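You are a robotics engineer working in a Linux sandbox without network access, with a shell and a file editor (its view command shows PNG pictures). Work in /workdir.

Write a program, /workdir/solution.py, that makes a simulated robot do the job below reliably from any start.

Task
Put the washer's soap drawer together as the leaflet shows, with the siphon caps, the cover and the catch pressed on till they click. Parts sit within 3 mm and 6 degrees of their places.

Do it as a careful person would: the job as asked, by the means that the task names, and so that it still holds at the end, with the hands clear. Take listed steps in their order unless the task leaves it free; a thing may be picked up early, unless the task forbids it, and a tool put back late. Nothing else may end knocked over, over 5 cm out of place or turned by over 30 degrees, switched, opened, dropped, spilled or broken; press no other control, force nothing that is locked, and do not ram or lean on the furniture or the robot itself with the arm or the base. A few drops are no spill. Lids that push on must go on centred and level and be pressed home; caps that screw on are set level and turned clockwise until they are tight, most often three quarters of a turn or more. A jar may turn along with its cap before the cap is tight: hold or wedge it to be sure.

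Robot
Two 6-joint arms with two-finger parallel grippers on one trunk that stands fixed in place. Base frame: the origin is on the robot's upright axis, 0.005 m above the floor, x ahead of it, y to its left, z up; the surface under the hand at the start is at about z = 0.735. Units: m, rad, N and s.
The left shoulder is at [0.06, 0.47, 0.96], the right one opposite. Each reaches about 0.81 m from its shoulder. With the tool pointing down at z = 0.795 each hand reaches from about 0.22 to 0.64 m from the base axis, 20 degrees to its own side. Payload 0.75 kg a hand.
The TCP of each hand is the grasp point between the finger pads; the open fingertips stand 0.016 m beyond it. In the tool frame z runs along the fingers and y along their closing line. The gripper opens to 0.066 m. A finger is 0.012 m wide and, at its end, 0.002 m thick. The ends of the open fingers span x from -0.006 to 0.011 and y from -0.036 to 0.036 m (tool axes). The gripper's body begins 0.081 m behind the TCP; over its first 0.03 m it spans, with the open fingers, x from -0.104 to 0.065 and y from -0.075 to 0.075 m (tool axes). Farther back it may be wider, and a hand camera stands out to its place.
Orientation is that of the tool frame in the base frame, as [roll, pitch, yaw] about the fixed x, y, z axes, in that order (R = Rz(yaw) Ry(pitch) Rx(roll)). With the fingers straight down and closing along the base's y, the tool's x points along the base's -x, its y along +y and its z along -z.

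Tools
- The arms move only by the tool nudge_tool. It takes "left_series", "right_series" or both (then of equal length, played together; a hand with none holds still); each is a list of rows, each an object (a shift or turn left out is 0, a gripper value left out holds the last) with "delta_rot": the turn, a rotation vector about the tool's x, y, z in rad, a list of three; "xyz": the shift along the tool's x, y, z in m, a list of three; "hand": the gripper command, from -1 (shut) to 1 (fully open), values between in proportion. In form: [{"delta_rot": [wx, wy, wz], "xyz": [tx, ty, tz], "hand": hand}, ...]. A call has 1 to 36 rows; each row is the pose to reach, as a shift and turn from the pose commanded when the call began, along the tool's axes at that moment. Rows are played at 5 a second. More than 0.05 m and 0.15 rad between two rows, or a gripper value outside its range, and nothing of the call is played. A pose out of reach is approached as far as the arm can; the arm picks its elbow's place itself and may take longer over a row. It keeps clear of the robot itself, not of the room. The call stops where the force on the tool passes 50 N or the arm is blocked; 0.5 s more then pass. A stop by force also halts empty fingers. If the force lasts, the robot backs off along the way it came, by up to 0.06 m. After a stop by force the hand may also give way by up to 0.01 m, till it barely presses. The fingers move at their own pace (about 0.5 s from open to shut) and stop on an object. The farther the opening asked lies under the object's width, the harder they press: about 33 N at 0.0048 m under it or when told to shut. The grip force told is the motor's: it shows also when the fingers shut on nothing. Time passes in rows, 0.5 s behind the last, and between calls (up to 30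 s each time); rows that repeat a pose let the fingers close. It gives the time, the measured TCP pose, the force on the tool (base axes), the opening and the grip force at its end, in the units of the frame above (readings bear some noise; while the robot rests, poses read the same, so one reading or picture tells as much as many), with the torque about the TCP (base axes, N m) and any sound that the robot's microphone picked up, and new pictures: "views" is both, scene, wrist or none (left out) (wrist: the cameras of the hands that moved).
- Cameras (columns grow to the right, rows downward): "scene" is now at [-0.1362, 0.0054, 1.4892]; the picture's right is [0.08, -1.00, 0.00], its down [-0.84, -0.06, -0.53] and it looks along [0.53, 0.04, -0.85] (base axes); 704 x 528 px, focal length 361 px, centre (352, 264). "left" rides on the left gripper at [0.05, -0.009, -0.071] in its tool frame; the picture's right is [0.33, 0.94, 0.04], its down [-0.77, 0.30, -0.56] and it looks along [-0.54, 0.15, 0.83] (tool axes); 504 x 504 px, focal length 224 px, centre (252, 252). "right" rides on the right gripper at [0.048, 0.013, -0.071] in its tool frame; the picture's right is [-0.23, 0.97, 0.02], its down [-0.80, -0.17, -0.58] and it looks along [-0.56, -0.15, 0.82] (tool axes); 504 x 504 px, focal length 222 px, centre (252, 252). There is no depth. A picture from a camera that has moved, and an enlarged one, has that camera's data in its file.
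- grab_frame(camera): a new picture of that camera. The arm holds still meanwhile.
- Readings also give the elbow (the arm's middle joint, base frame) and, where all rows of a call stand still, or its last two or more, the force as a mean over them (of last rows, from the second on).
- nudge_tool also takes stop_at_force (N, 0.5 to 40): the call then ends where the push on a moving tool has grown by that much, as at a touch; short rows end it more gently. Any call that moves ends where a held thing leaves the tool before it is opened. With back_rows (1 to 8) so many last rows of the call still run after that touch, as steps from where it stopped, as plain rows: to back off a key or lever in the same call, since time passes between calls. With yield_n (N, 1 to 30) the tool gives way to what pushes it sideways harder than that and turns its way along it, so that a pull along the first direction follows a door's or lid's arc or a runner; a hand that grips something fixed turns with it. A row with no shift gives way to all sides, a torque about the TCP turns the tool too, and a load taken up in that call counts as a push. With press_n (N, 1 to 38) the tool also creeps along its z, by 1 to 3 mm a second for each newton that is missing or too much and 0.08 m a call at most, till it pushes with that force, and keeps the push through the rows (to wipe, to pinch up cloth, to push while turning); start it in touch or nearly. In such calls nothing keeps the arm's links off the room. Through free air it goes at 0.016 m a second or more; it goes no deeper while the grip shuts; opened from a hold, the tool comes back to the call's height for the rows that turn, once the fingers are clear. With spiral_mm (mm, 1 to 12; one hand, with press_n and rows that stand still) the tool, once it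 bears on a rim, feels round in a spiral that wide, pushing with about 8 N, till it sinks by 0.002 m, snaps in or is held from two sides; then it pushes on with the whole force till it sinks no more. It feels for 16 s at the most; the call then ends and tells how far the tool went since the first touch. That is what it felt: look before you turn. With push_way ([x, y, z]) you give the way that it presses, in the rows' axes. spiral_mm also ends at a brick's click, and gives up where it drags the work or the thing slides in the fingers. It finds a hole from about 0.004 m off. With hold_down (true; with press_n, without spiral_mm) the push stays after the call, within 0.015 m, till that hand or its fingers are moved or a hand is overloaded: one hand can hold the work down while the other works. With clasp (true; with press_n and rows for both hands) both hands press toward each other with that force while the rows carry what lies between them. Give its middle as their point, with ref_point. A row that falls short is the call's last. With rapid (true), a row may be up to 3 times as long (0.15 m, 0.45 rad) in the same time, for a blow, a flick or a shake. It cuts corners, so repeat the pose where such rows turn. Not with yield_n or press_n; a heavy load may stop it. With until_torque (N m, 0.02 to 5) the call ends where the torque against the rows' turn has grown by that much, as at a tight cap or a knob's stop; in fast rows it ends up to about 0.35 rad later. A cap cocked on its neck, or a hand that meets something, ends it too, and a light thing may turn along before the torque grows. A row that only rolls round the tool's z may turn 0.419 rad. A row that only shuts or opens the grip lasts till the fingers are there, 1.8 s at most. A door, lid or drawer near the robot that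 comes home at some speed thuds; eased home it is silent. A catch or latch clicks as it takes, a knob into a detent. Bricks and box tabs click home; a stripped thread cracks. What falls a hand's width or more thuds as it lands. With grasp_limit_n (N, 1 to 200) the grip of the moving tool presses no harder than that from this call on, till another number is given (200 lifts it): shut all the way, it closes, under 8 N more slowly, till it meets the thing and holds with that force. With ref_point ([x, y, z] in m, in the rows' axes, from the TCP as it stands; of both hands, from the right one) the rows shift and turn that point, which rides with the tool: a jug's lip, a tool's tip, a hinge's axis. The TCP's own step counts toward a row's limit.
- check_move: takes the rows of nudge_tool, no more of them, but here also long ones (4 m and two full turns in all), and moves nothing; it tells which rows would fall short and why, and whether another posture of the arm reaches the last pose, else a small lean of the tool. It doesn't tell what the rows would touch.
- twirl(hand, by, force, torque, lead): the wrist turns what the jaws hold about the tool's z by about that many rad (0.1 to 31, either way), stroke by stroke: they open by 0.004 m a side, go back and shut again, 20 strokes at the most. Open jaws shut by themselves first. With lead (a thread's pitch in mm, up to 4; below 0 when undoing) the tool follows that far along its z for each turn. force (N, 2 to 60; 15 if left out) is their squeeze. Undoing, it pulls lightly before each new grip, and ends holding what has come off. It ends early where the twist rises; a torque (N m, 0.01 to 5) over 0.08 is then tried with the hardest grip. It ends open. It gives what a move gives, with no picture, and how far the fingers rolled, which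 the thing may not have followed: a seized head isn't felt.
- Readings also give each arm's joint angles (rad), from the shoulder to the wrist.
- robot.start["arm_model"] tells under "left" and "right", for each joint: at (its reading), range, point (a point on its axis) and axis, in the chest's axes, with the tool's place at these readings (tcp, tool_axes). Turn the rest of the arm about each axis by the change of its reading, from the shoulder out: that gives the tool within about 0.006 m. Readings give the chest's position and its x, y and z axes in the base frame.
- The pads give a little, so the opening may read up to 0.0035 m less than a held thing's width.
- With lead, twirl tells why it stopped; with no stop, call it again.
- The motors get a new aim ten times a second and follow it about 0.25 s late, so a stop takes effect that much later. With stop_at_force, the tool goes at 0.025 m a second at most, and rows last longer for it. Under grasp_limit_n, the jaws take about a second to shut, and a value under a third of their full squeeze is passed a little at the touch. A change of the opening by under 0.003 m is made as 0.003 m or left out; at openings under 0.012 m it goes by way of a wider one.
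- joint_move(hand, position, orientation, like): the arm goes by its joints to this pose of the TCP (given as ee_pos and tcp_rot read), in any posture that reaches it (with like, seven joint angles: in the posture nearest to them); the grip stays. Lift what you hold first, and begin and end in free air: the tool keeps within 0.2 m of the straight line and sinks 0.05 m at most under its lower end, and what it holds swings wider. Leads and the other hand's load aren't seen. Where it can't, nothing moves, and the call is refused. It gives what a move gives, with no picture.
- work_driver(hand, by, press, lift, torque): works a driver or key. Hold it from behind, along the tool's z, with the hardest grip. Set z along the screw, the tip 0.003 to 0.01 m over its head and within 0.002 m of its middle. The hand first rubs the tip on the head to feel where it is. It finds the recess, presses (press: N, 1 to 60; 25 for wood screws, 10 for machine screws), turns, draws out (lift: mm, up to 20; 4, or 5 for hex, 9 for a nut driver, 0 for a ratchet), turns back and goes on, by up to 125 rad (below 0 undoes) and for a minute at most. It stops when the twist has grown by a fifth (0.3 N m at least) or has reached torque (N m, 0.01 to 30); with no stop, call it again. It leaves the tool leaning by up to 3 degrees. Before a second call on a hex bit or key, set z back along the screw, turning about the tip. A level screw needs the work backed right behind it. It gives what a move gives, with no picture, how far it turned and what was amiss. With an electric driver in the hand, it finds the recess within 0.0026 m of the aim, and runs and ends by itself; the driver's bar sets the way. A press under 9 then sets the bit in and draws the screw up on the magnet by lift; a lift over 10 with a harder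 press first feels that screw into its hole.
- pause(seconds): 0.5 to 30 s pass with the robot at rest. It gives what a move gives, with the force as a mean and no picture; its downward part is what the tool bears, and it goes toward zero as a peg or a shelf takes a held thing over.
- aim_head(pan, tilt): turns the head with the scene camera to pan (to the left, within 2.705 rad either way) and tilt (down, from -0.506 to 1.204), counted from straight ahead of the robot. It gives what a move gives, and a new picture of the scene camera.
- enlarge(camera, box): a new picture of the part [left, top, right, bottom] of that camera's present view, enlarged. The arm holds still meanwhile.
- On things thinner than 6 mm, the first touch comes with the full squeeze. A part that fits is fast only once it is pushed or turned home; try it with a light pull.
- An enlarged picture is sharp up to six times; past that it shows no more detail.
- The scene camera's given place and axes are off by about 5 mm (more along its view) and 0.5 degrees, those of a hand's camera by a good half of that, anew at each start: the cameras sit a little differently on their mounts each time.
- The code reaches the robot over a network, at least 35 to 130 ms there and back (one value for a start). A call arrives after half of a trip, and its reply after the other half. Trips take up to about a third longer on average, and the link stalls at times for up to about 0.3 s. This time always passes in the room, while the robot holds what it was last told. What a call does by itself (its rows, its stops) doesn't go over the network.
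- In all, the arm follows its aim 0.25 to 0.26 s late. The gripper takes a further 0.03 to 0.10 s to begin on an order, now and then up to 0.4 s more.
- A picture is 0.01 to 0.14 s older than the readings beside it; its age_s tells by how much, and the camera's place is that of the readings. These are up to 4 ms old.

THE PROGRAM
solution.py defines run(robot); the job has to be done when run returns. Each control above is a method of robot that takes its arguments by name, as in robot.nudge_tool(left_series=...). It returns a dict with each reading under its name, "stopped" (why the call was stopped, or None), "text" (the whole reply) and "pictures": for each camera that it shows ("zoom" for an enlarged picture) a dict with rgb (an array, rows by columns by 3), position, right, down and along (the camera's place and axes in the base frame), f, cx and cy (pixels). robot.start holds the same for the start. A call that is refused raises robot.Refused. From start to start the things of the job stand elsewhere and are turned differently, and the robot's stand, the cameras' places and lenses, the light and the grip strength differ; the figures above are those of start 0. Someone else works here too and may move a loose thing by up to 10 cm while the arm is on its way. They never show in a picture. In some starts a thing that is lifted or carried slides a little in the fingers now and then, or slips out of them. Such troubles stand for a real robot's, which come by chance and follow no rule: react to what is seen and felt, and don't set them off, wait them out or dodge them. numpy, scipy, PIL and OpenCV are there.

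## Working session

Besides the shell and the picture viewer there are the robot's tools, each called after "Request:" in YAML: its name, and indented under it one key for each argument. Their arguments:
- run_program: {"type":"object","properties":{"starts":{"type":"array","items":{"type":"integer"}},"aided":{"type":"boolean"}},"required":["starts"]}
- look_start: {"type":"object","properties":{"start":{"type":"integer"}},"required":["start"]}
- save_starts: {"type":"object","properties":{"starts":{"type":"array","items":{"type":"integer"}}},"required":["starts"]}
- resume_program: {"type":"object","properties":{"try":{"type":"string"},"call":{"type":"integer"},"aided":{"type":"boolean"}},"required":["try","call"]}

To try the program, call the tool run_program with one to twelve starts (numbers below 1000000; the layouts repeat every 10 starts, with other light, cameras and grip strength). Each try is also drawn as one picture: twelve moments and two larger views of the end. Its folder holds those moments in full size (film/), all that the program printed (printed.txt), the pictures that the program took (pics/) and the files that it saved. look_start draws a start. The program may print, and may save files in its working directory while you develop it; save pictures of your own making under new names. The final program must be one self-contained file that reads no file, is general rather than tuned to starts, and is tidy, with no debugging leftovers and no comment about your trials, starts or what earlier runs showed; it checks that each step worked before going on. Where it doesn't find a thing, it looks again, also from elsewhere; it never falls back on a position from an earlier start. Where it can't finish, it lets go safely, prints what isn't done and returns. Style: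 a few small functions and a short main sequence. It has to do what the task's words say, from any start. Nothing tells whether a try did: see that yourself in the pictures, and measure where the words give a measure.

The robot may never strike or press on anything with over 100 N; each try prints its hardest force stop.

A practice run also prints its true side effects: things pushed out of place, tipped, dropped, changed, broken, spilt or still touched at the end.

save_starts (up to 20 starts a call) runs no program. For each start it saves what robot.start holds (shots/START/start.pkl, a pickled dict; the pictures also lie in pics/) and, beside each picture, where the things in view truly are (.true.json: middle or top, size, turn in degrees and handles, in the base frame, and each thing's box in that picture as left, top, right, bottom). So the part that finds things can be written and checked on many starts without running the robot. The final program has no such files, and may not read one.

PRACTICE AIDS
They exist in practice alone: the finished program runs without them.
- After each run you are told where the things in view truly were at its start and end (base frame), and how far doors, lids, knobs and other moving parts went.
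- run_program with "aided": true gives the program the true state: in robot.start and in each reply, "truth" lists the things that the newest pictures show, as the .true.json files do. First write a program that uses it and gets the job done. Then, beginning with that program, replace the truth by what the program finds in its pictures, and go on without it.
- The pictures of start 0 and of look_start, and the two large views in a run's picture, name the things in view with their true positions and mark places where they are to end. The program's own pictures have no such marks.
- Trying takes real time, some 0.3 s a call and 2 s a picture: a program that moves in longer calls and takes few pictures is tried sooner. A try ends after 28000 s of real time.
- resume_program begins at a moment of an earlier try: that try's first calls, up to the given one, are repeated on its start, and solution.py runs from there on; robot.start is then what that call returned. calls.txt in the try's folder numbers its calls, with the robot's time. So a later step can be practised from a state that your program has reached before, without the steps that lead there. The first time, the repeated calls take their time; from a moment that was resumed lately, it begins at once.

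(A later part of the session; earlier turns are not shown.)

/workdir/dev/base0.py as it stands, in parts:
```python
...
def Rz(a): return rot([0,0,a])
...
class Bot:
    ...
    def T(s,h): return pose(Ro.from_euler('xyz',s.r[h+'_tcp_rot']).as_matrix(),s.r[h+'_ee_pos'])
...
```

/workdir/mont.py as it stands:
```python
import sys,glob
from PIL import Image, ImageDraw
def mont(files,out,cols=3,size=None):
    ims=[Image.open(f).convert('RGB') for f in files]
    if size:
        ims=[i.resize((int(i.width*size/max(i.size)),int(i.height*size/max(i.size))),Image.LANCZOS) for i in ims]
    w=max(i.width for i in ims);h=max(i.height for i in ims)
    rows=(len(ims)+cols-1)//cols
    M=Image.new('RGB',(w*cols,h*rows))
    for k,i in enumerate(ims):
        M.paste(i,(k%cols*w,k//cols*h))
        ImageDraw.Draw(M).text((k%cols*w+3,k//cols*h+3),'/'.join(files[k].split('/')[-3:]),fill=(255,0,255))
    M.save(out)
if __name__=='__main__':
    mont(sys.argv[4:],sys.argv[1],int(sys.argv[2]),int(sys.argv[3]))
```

```bash
cd /workdir; head -18 runs/005_start0/printed.txt; cd runs/005_start0/pics; ls *zoom.png | tr '\n' ' '; cd /workdir; python3 mont.py /tmp/a.png 3 0 $(ls runs/005_start0/pics/*zoom*.png | sed -n 1,9p);python3 mont.py /tmp/b.png 3 0 $(ls runs/005_start0/pics/*zoom*.png | sed -n 11,19p); python3 mont.py /tmp/c.png 4 0 $(ls runs/005_start0/pics/*zoom*.png | sed -n '20,28p;31,33p')
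```

```text
3 soap drawer shell (180, 85, 0.24) [ 0.0963 -2.514   0.5316] [ 0.1358  0.6515 -1.378   0.1166  0.611   0.1375] [-11.2, 6.9, -1.6]
6 soap drawer shell (180, 60, 0.22) [ -0.5866  -0.8697 -11.3578] [-0.1399  1.5828 -0.6593  0.6882  0.3334 -0.1304] [7.4, -6.6, -1.2]
9 soap drawer shell (130, 55, 0.22) [-1.0527 -1.746  -9.4768] [ 0.1097  1.3607 -0.4092  0.2811  0.2454 -0.1417] [6.2, -4.0, -1.0]
12 soap drawer shell (90, 60, 0.22) [-1.4697 -1.0134  0.3422] [ 0.1147 -0.038   0.1601  0.2019  0.1094  0.1452] [-7.4, 5.2, -0.5]
15 soap drawer shell (90, 80, 0.2) [-1.3697 -3.343   2.9062] [ 0.1763  0.5949 -1.5233  0.2742  1.0386  0.0621] [-10.3, 8.6, -2.2]
18 soap drawer shell (45, 60, 0.22) [ -2.0909  -0.72   -12.824 ] [ 0.127   1.5945 -0.7086  0.0175  0.61    0.129 ] [11.3, -7.2, -1.2]
22 soap drawer shell (0, 70, 0.22) [1.5974 0.0259 0.799 ] [-0.1215  0.65   -1.3978  0.1885  0.7454  0.1918] [-4.0, 1.7, -0.1]
25 soap drawer shell (225, 60, 0.22) [ -0.5483  -0.3091 -13.0578] [-0.0129  1.9022 -1.0306  0.3743  0.5024  0.3193] [8.4, -8.0, -1.5]
28 soap drawer shell (270, 70, 0.22) [ 0.1697 -0.972   0.8344] [-0.0099 -0.0699 -0.1062  0.1719 -0.087  -0.1129] [-9.5, 8.2, -2.1]
31 soap drawer shell (150, 40, 0.24) [ 0.7481  1.6092 -6.129 ] [-0.2482  0.8981 -0.2193 -0.0795  0.2505  0.3732] [5.1, -4.2, -1.3]
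skip soap drawer shell (0, 50, 0.22, 180)
34 softener cover (180, 85, 0.24) [-0.2132 -0.8697  0.0921] [-0.0303 -0.0055  0.0239  0.4097 -0.0671 -0.2867] [-9.8, 3.2, -0.8]
37 softener cover (180, 50, 0.24) [ 0.0925 -0.8697 -5.9769] [-0.0867  1.1368 -0.5584  0.7666  0.4169 -0.5949] [6.0, -4.0, -1.3]
40 softener cover (90, 60, 0.24) [-1.6697 -2.7134 -0.8783] [ 0.1676 -0.1491  0.4882  0.5505 -0.3729  0.1691] [-6.7, 1.2, 0.0]
43 drawer front (180, 88, 0.22) [-1.2266 -3.5697 -1.3922] [-0.0418 -0.0364  0.4132  1.0511 -0.2025 -0.4491] [-12.0, 1.5, -2.5]
46 drawer front (180, 50, 0.22) [ 0.2368 -1.8697 -7.756 ] [-0.2199  1.2995 -0.5987  1.5587  0.3742 -1.1272] [7.4, -0.7, -1.7]
49 drawer front (120, 50, 0.22) [-1.7898 -4.5421 -1.056 ] [0.2651 0.0217 0.2183 0.7557 0.3568 0.019 ] [-6.5, -1.5, 0.3]
52 drawer front (240, 50, 0.22) [-1.2734 -1.4276 -0.356 ] [-0.048  -0.1372  0.0736  0.9729  0.0325 -0.6142] [-6.8, 3.7, -0.4]
005_zoom.png 008_zoom.png 011_zoom.png 015_zoom.png 018_zoom.png 021_zoom.png 026_zoom.png 029_zoom.png 033_zoom.png 036_zoom.png 040_zoom.png 043_zoom.png 047_zoom.png 050_zoom.png 054_zoom.png 057_zoom.png 061_zoom.png 064_zoom.png 067_zoom.png 072_zoom.png 076_zoom.png 079_zoom.png 082_zoom.png 086_zoom.png 090_zoom.png 093_zoom.png 097_zoom.png 100_zoom.png 104_zoom.png 108_zoom.png 111_zoom.png 115_zoom.png 118_zoom.png 
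```

View /tmp/a.png

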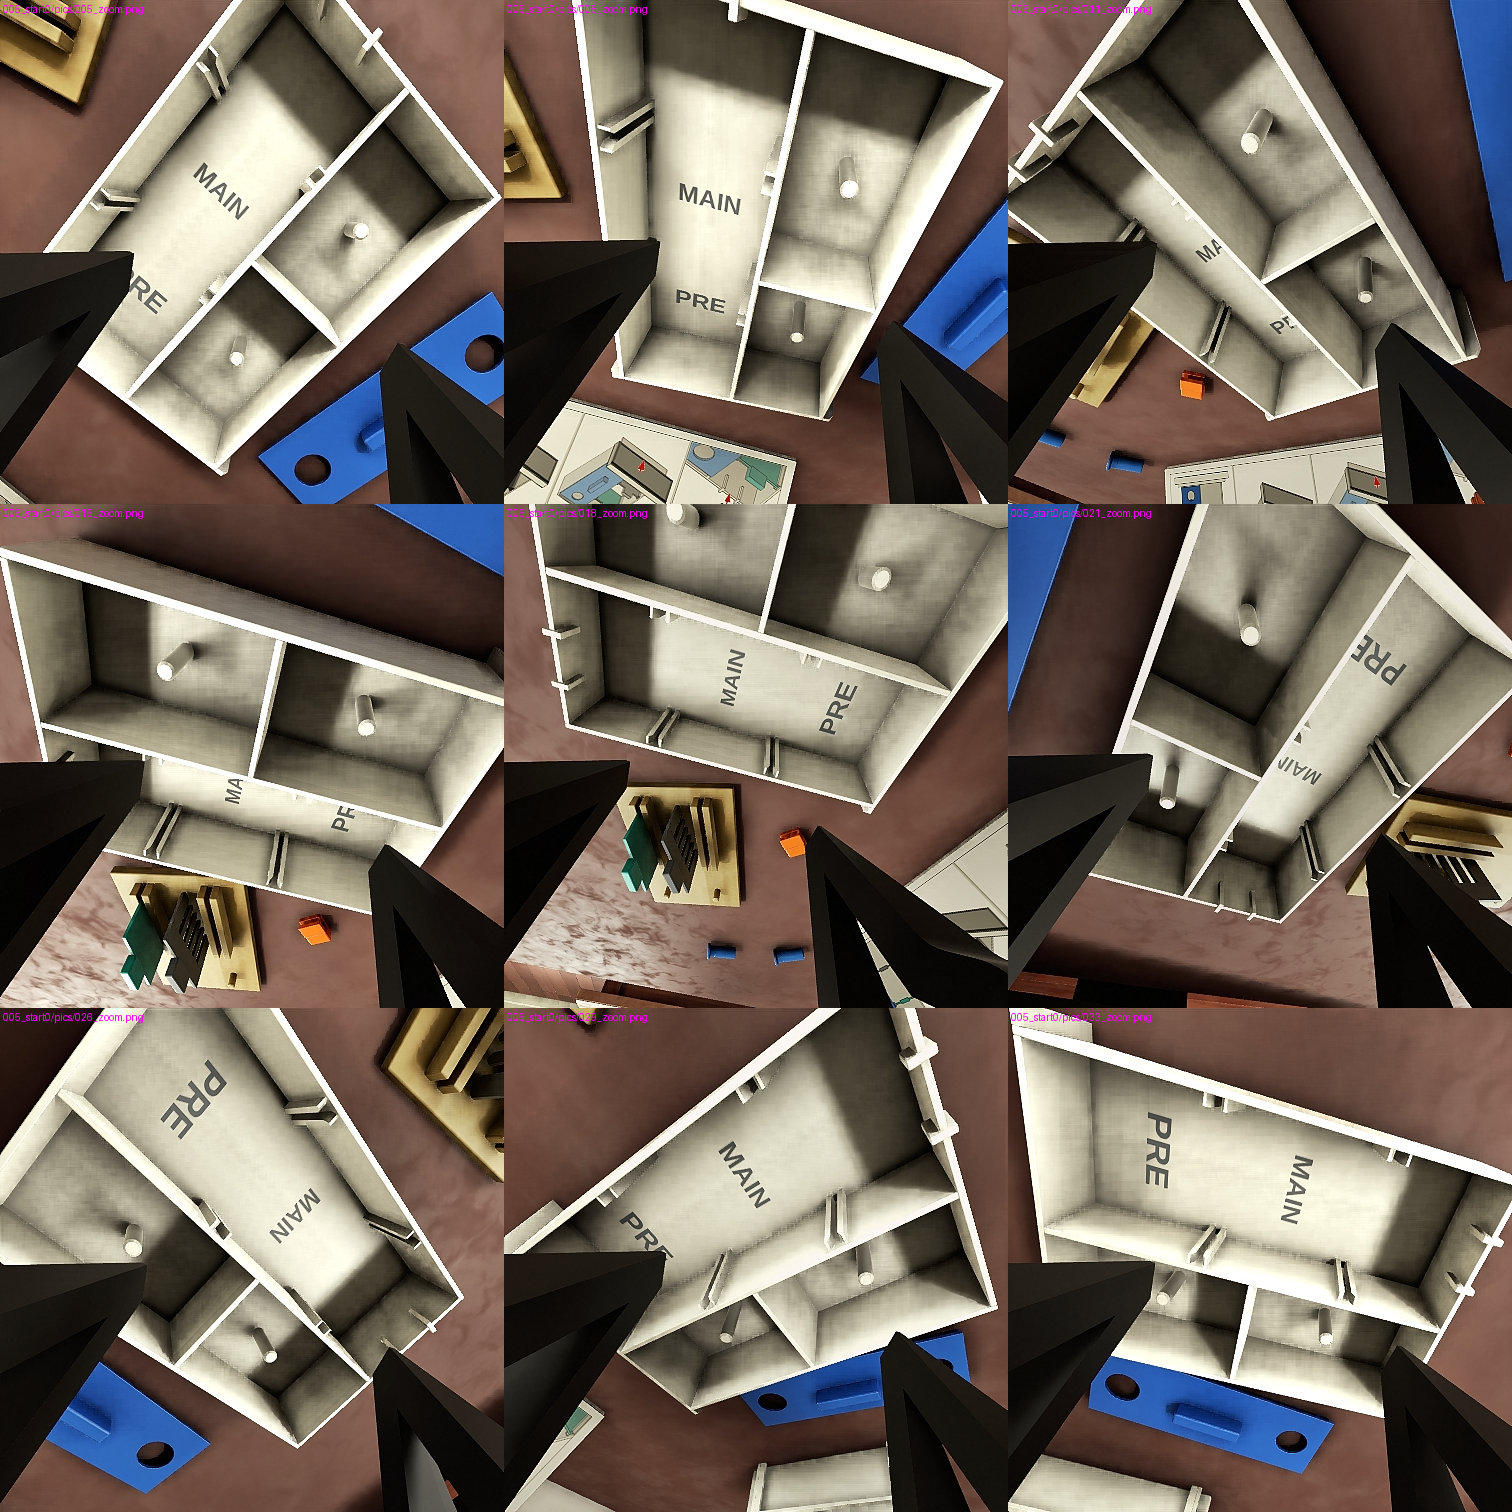

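View /tmp/b.png

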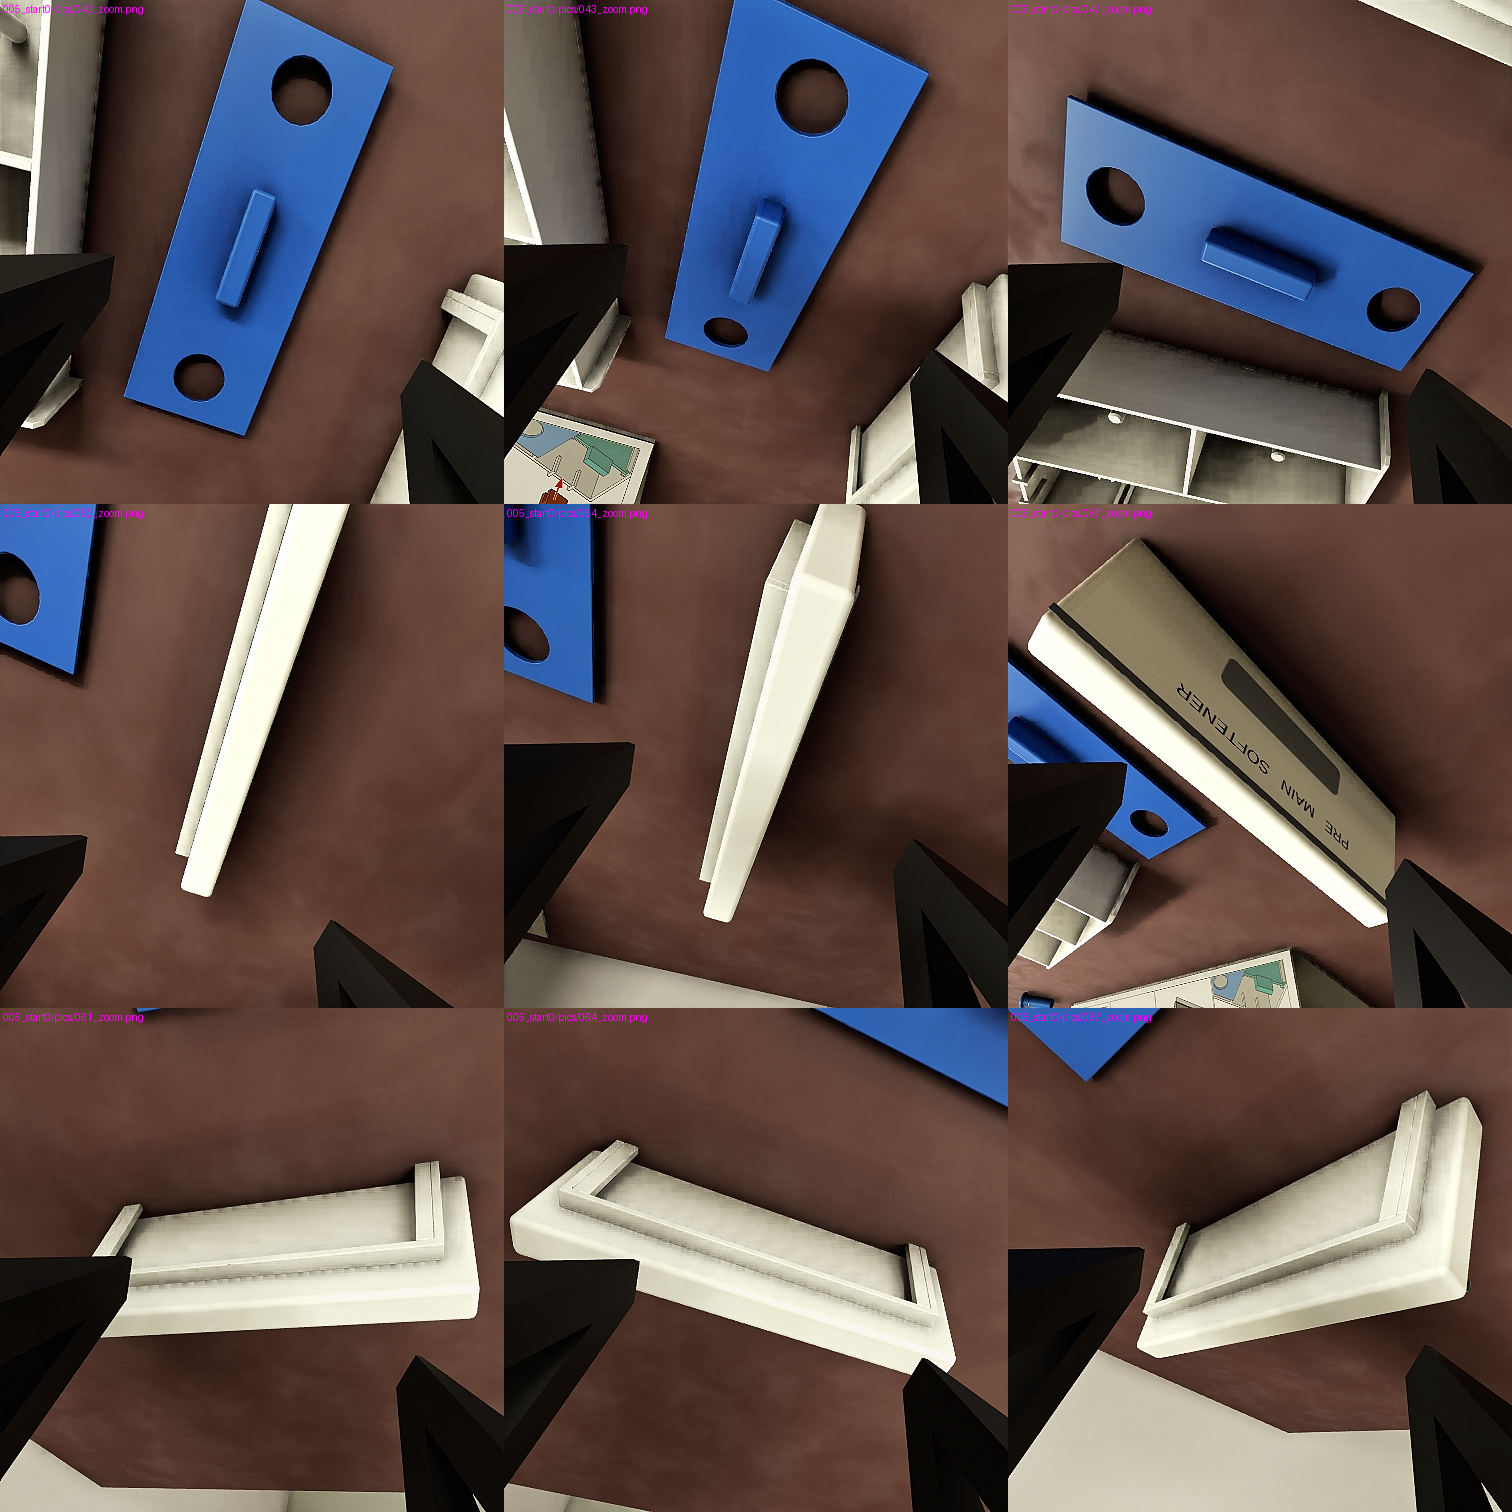

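View /tmp/c.png

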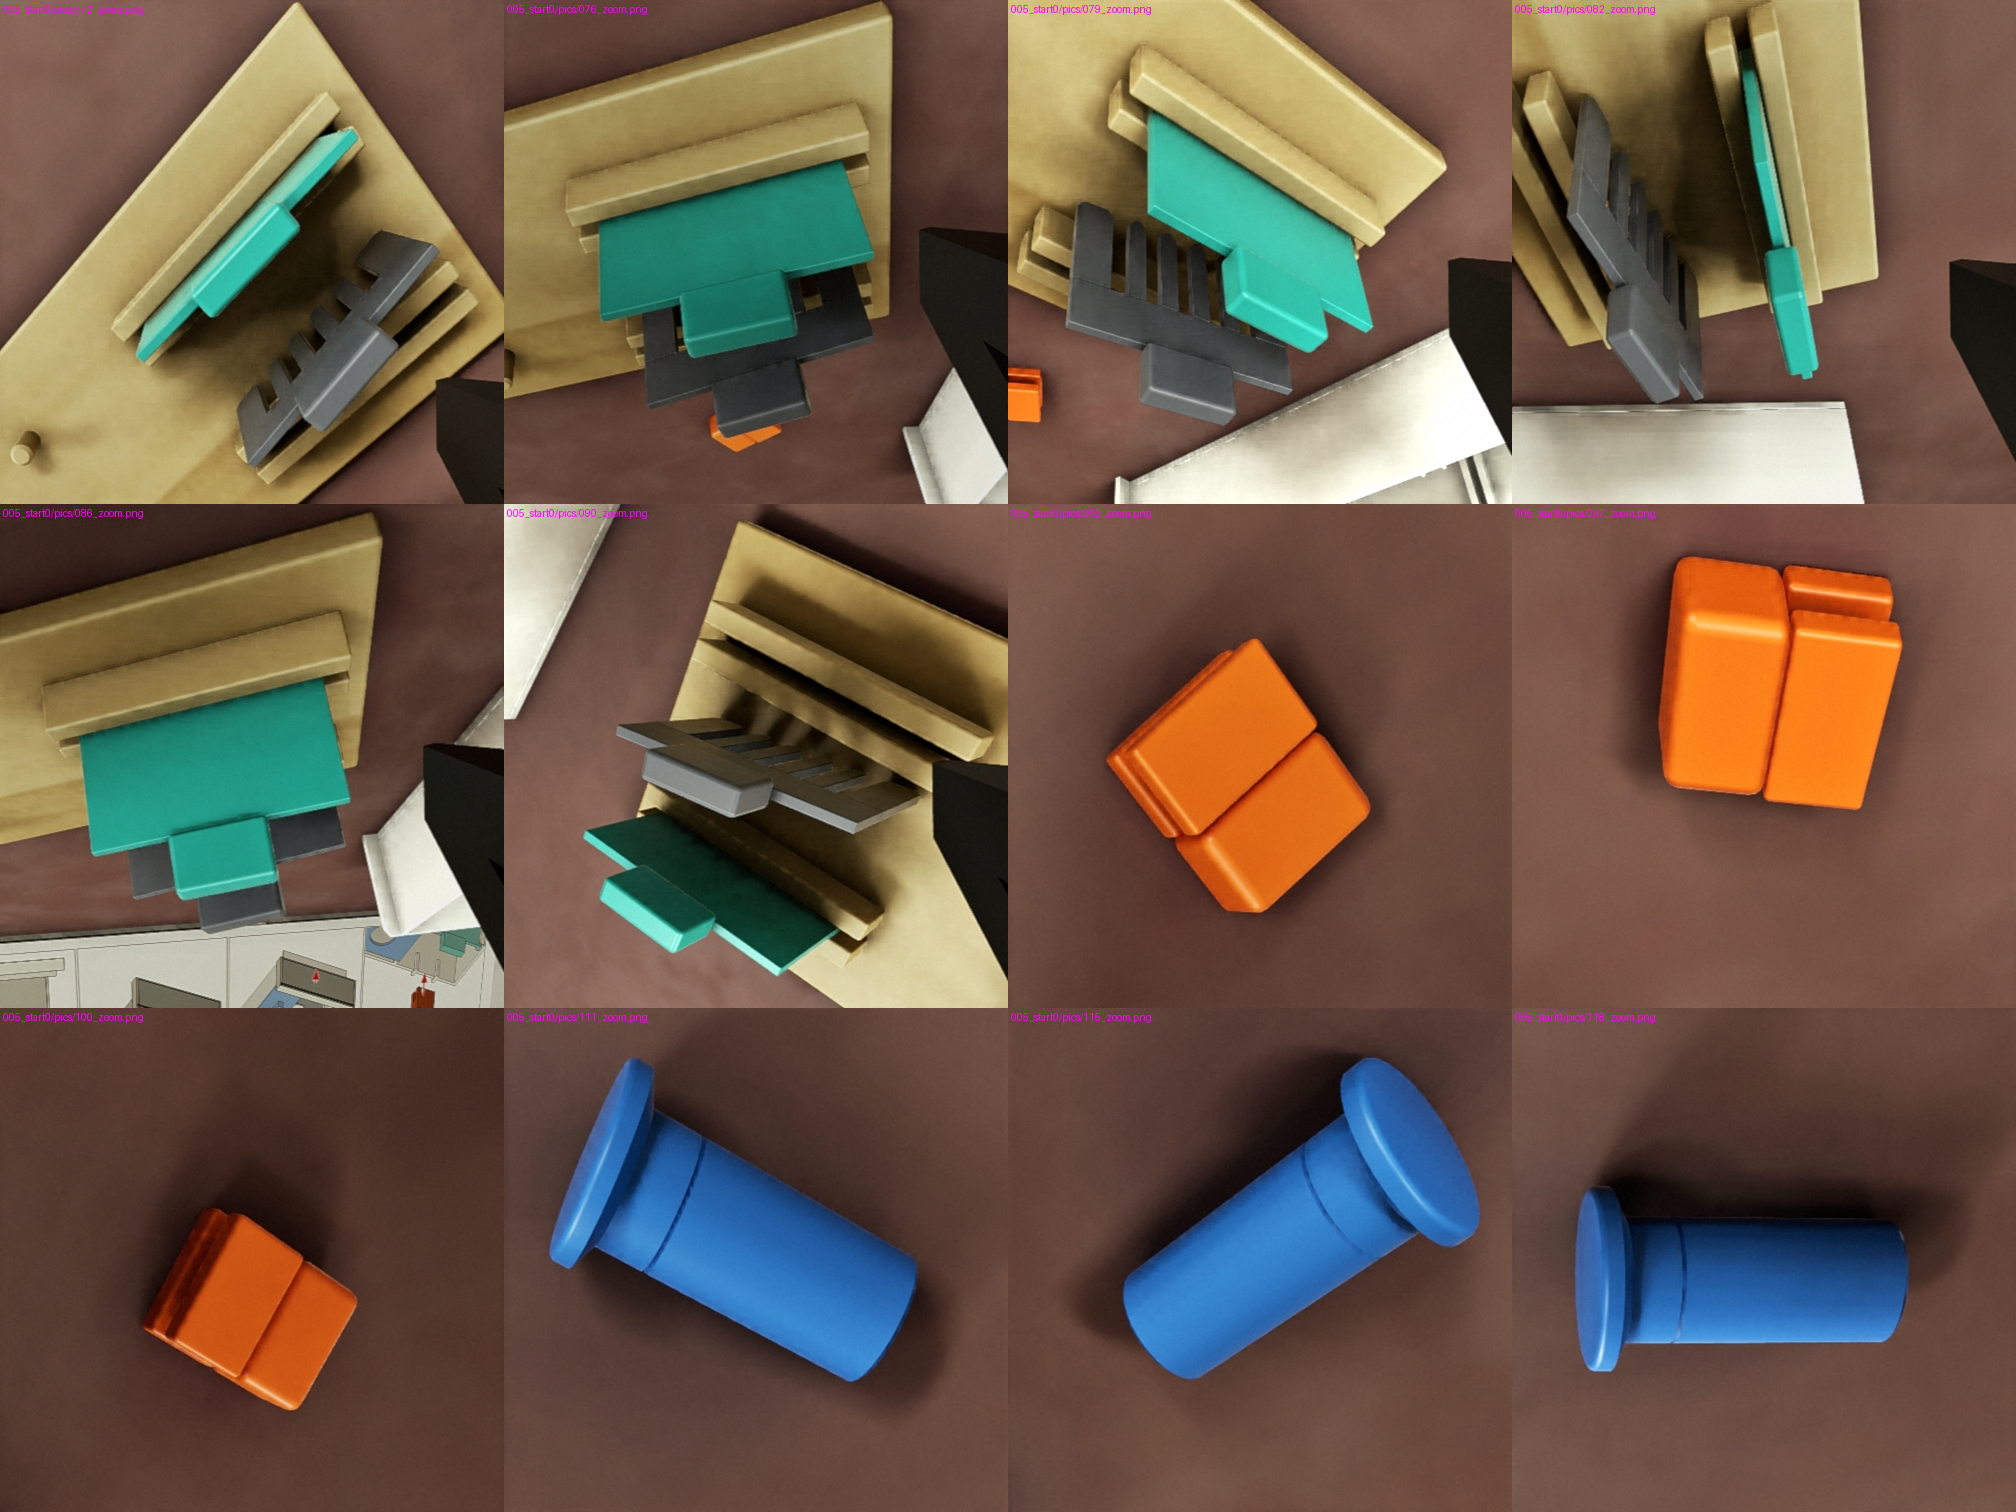

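```bash
cd /workdir; cat > /tmp/m.py <<'E'
import sys;sys.path.insert(0,'dev')
from base0 import *
import cv2
def bp(f,uv,z,c,yaw,s=.956):
    p={k:np.array(v) for k,v in json.load(open(f)).items()}
    d=p['along']+p['right']*(uv[0]-p['cx'])/p['f']+p['down']*(uv[1]-p['cy'])/p['f']
    X=p['position']+d*(.735+z*s/1000-p['position'][2])/d[2]
    return (Rz(np.radians(yaw)).T@(X-np.r_[c,.735])/s*1000).round(1)
f='runs/002_start0/pics/007_zoom.json'
for n,uv,z in [('bl',(165,412),58),('br',(526,405),58),('fl',(178,41),58),('fr',(525,37),58),('div',(336,407),58),('div',(340,44),58),('cross',(260,215),58),('post',(267,162),36),('post',(260,337),36),('rib',(396,398),62),('rib',(460,397),62),('g',(348,158),54),('g',(348,170),54),('g',(346,298),54),('g',(346,313),54),('g',(504,156),54),('bot',(182,497),0),('bot',(525,490),0)]:
    print(n,bp(f,uv,z,(.507,.119),96))
f='runs/002_start0/pics/008_zoom.json'
for n,uv,z in [('c',(420,215),10),('c',(537,225),10),('c',(333,482),10),('c',(464,494),10),('h',(469,249),10),('h',(408,450),10),('h',(383,450),10),('hd',(450,291),26),('hd',(416,365),26),('hd',(436,367),26)]:
    print(n,bp(f,uv,z,(.507,.27),-92))
def crop(f,b,k):
    im=cv2.imread(f)[b[1]:b[3],b[0]:b[2]];return cv2.resize(im,(500,500),interpolation=cv2.INTER_CUBIC)
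P='runs/002_start0/pics/';Q='runs/005_start0/pics/'
a=[crop(P+'006_zoom.png',(320,150,560,390),2),crop(P+'006_zoom.png',(280,270,530,520),2),crop(P+'008_zoom.png',(325,390,480,545),2)]
b=[crop(Q+'008_zoom.png',(70,70,180,180),2),crop(Q+'029_zoom.png',(350,10,490,150),2),crop(Q+'064_zoom.png',(30,110,150,230),2)]
cv2.imwrite('/tmp/a.png',np.vstack([np.hstack(a),np.hstack(b)]))
E
python3 /tmp/m.py
```

```text
bl [ 76.5 104.3  58. ]
br [-74.3 104.9  58. ]
fl [  82.1 -116.9   58. ]
fr [ -81.4 -114.9   58. ]
div [  5.2 103.7  58. ]
div [   5.8 -112.7   58. ]
cross [40.2 -5.4 58. ]
post [ 40.5 -59.2  36. ]
post [40.7 46.3 36. ]
rib [-20.1 102.8  62. ]
rib [-46.8 103.   62. ]
g [  1.6 -43.   54. ]
g [  1.6 -35.5  54. ]
g [ 1.8 40.5 54. ]
g [ 1.7 49.1 54. ]
g [-69.4 -42.2  54. ]
bot [ 76.5 106.    0. ]
bot [-74.4 106.5   0. ]
c [-37.1 101.2  10. ]
c [ 33.9 100.8  10. ]
c [-37.  -99.8  10. ]
c [ 34.8 -99.9  10. ]
h [-1.9 77.1 10. ]
h [ -2.1 -73.9  10. ]
h [-15.6 -75.4  10. ]
hd [ 0.7 28.7 26. ]
hd [ -5.5 -27.3  26. ]
hd [  5.7 -27.5  26. ]
```

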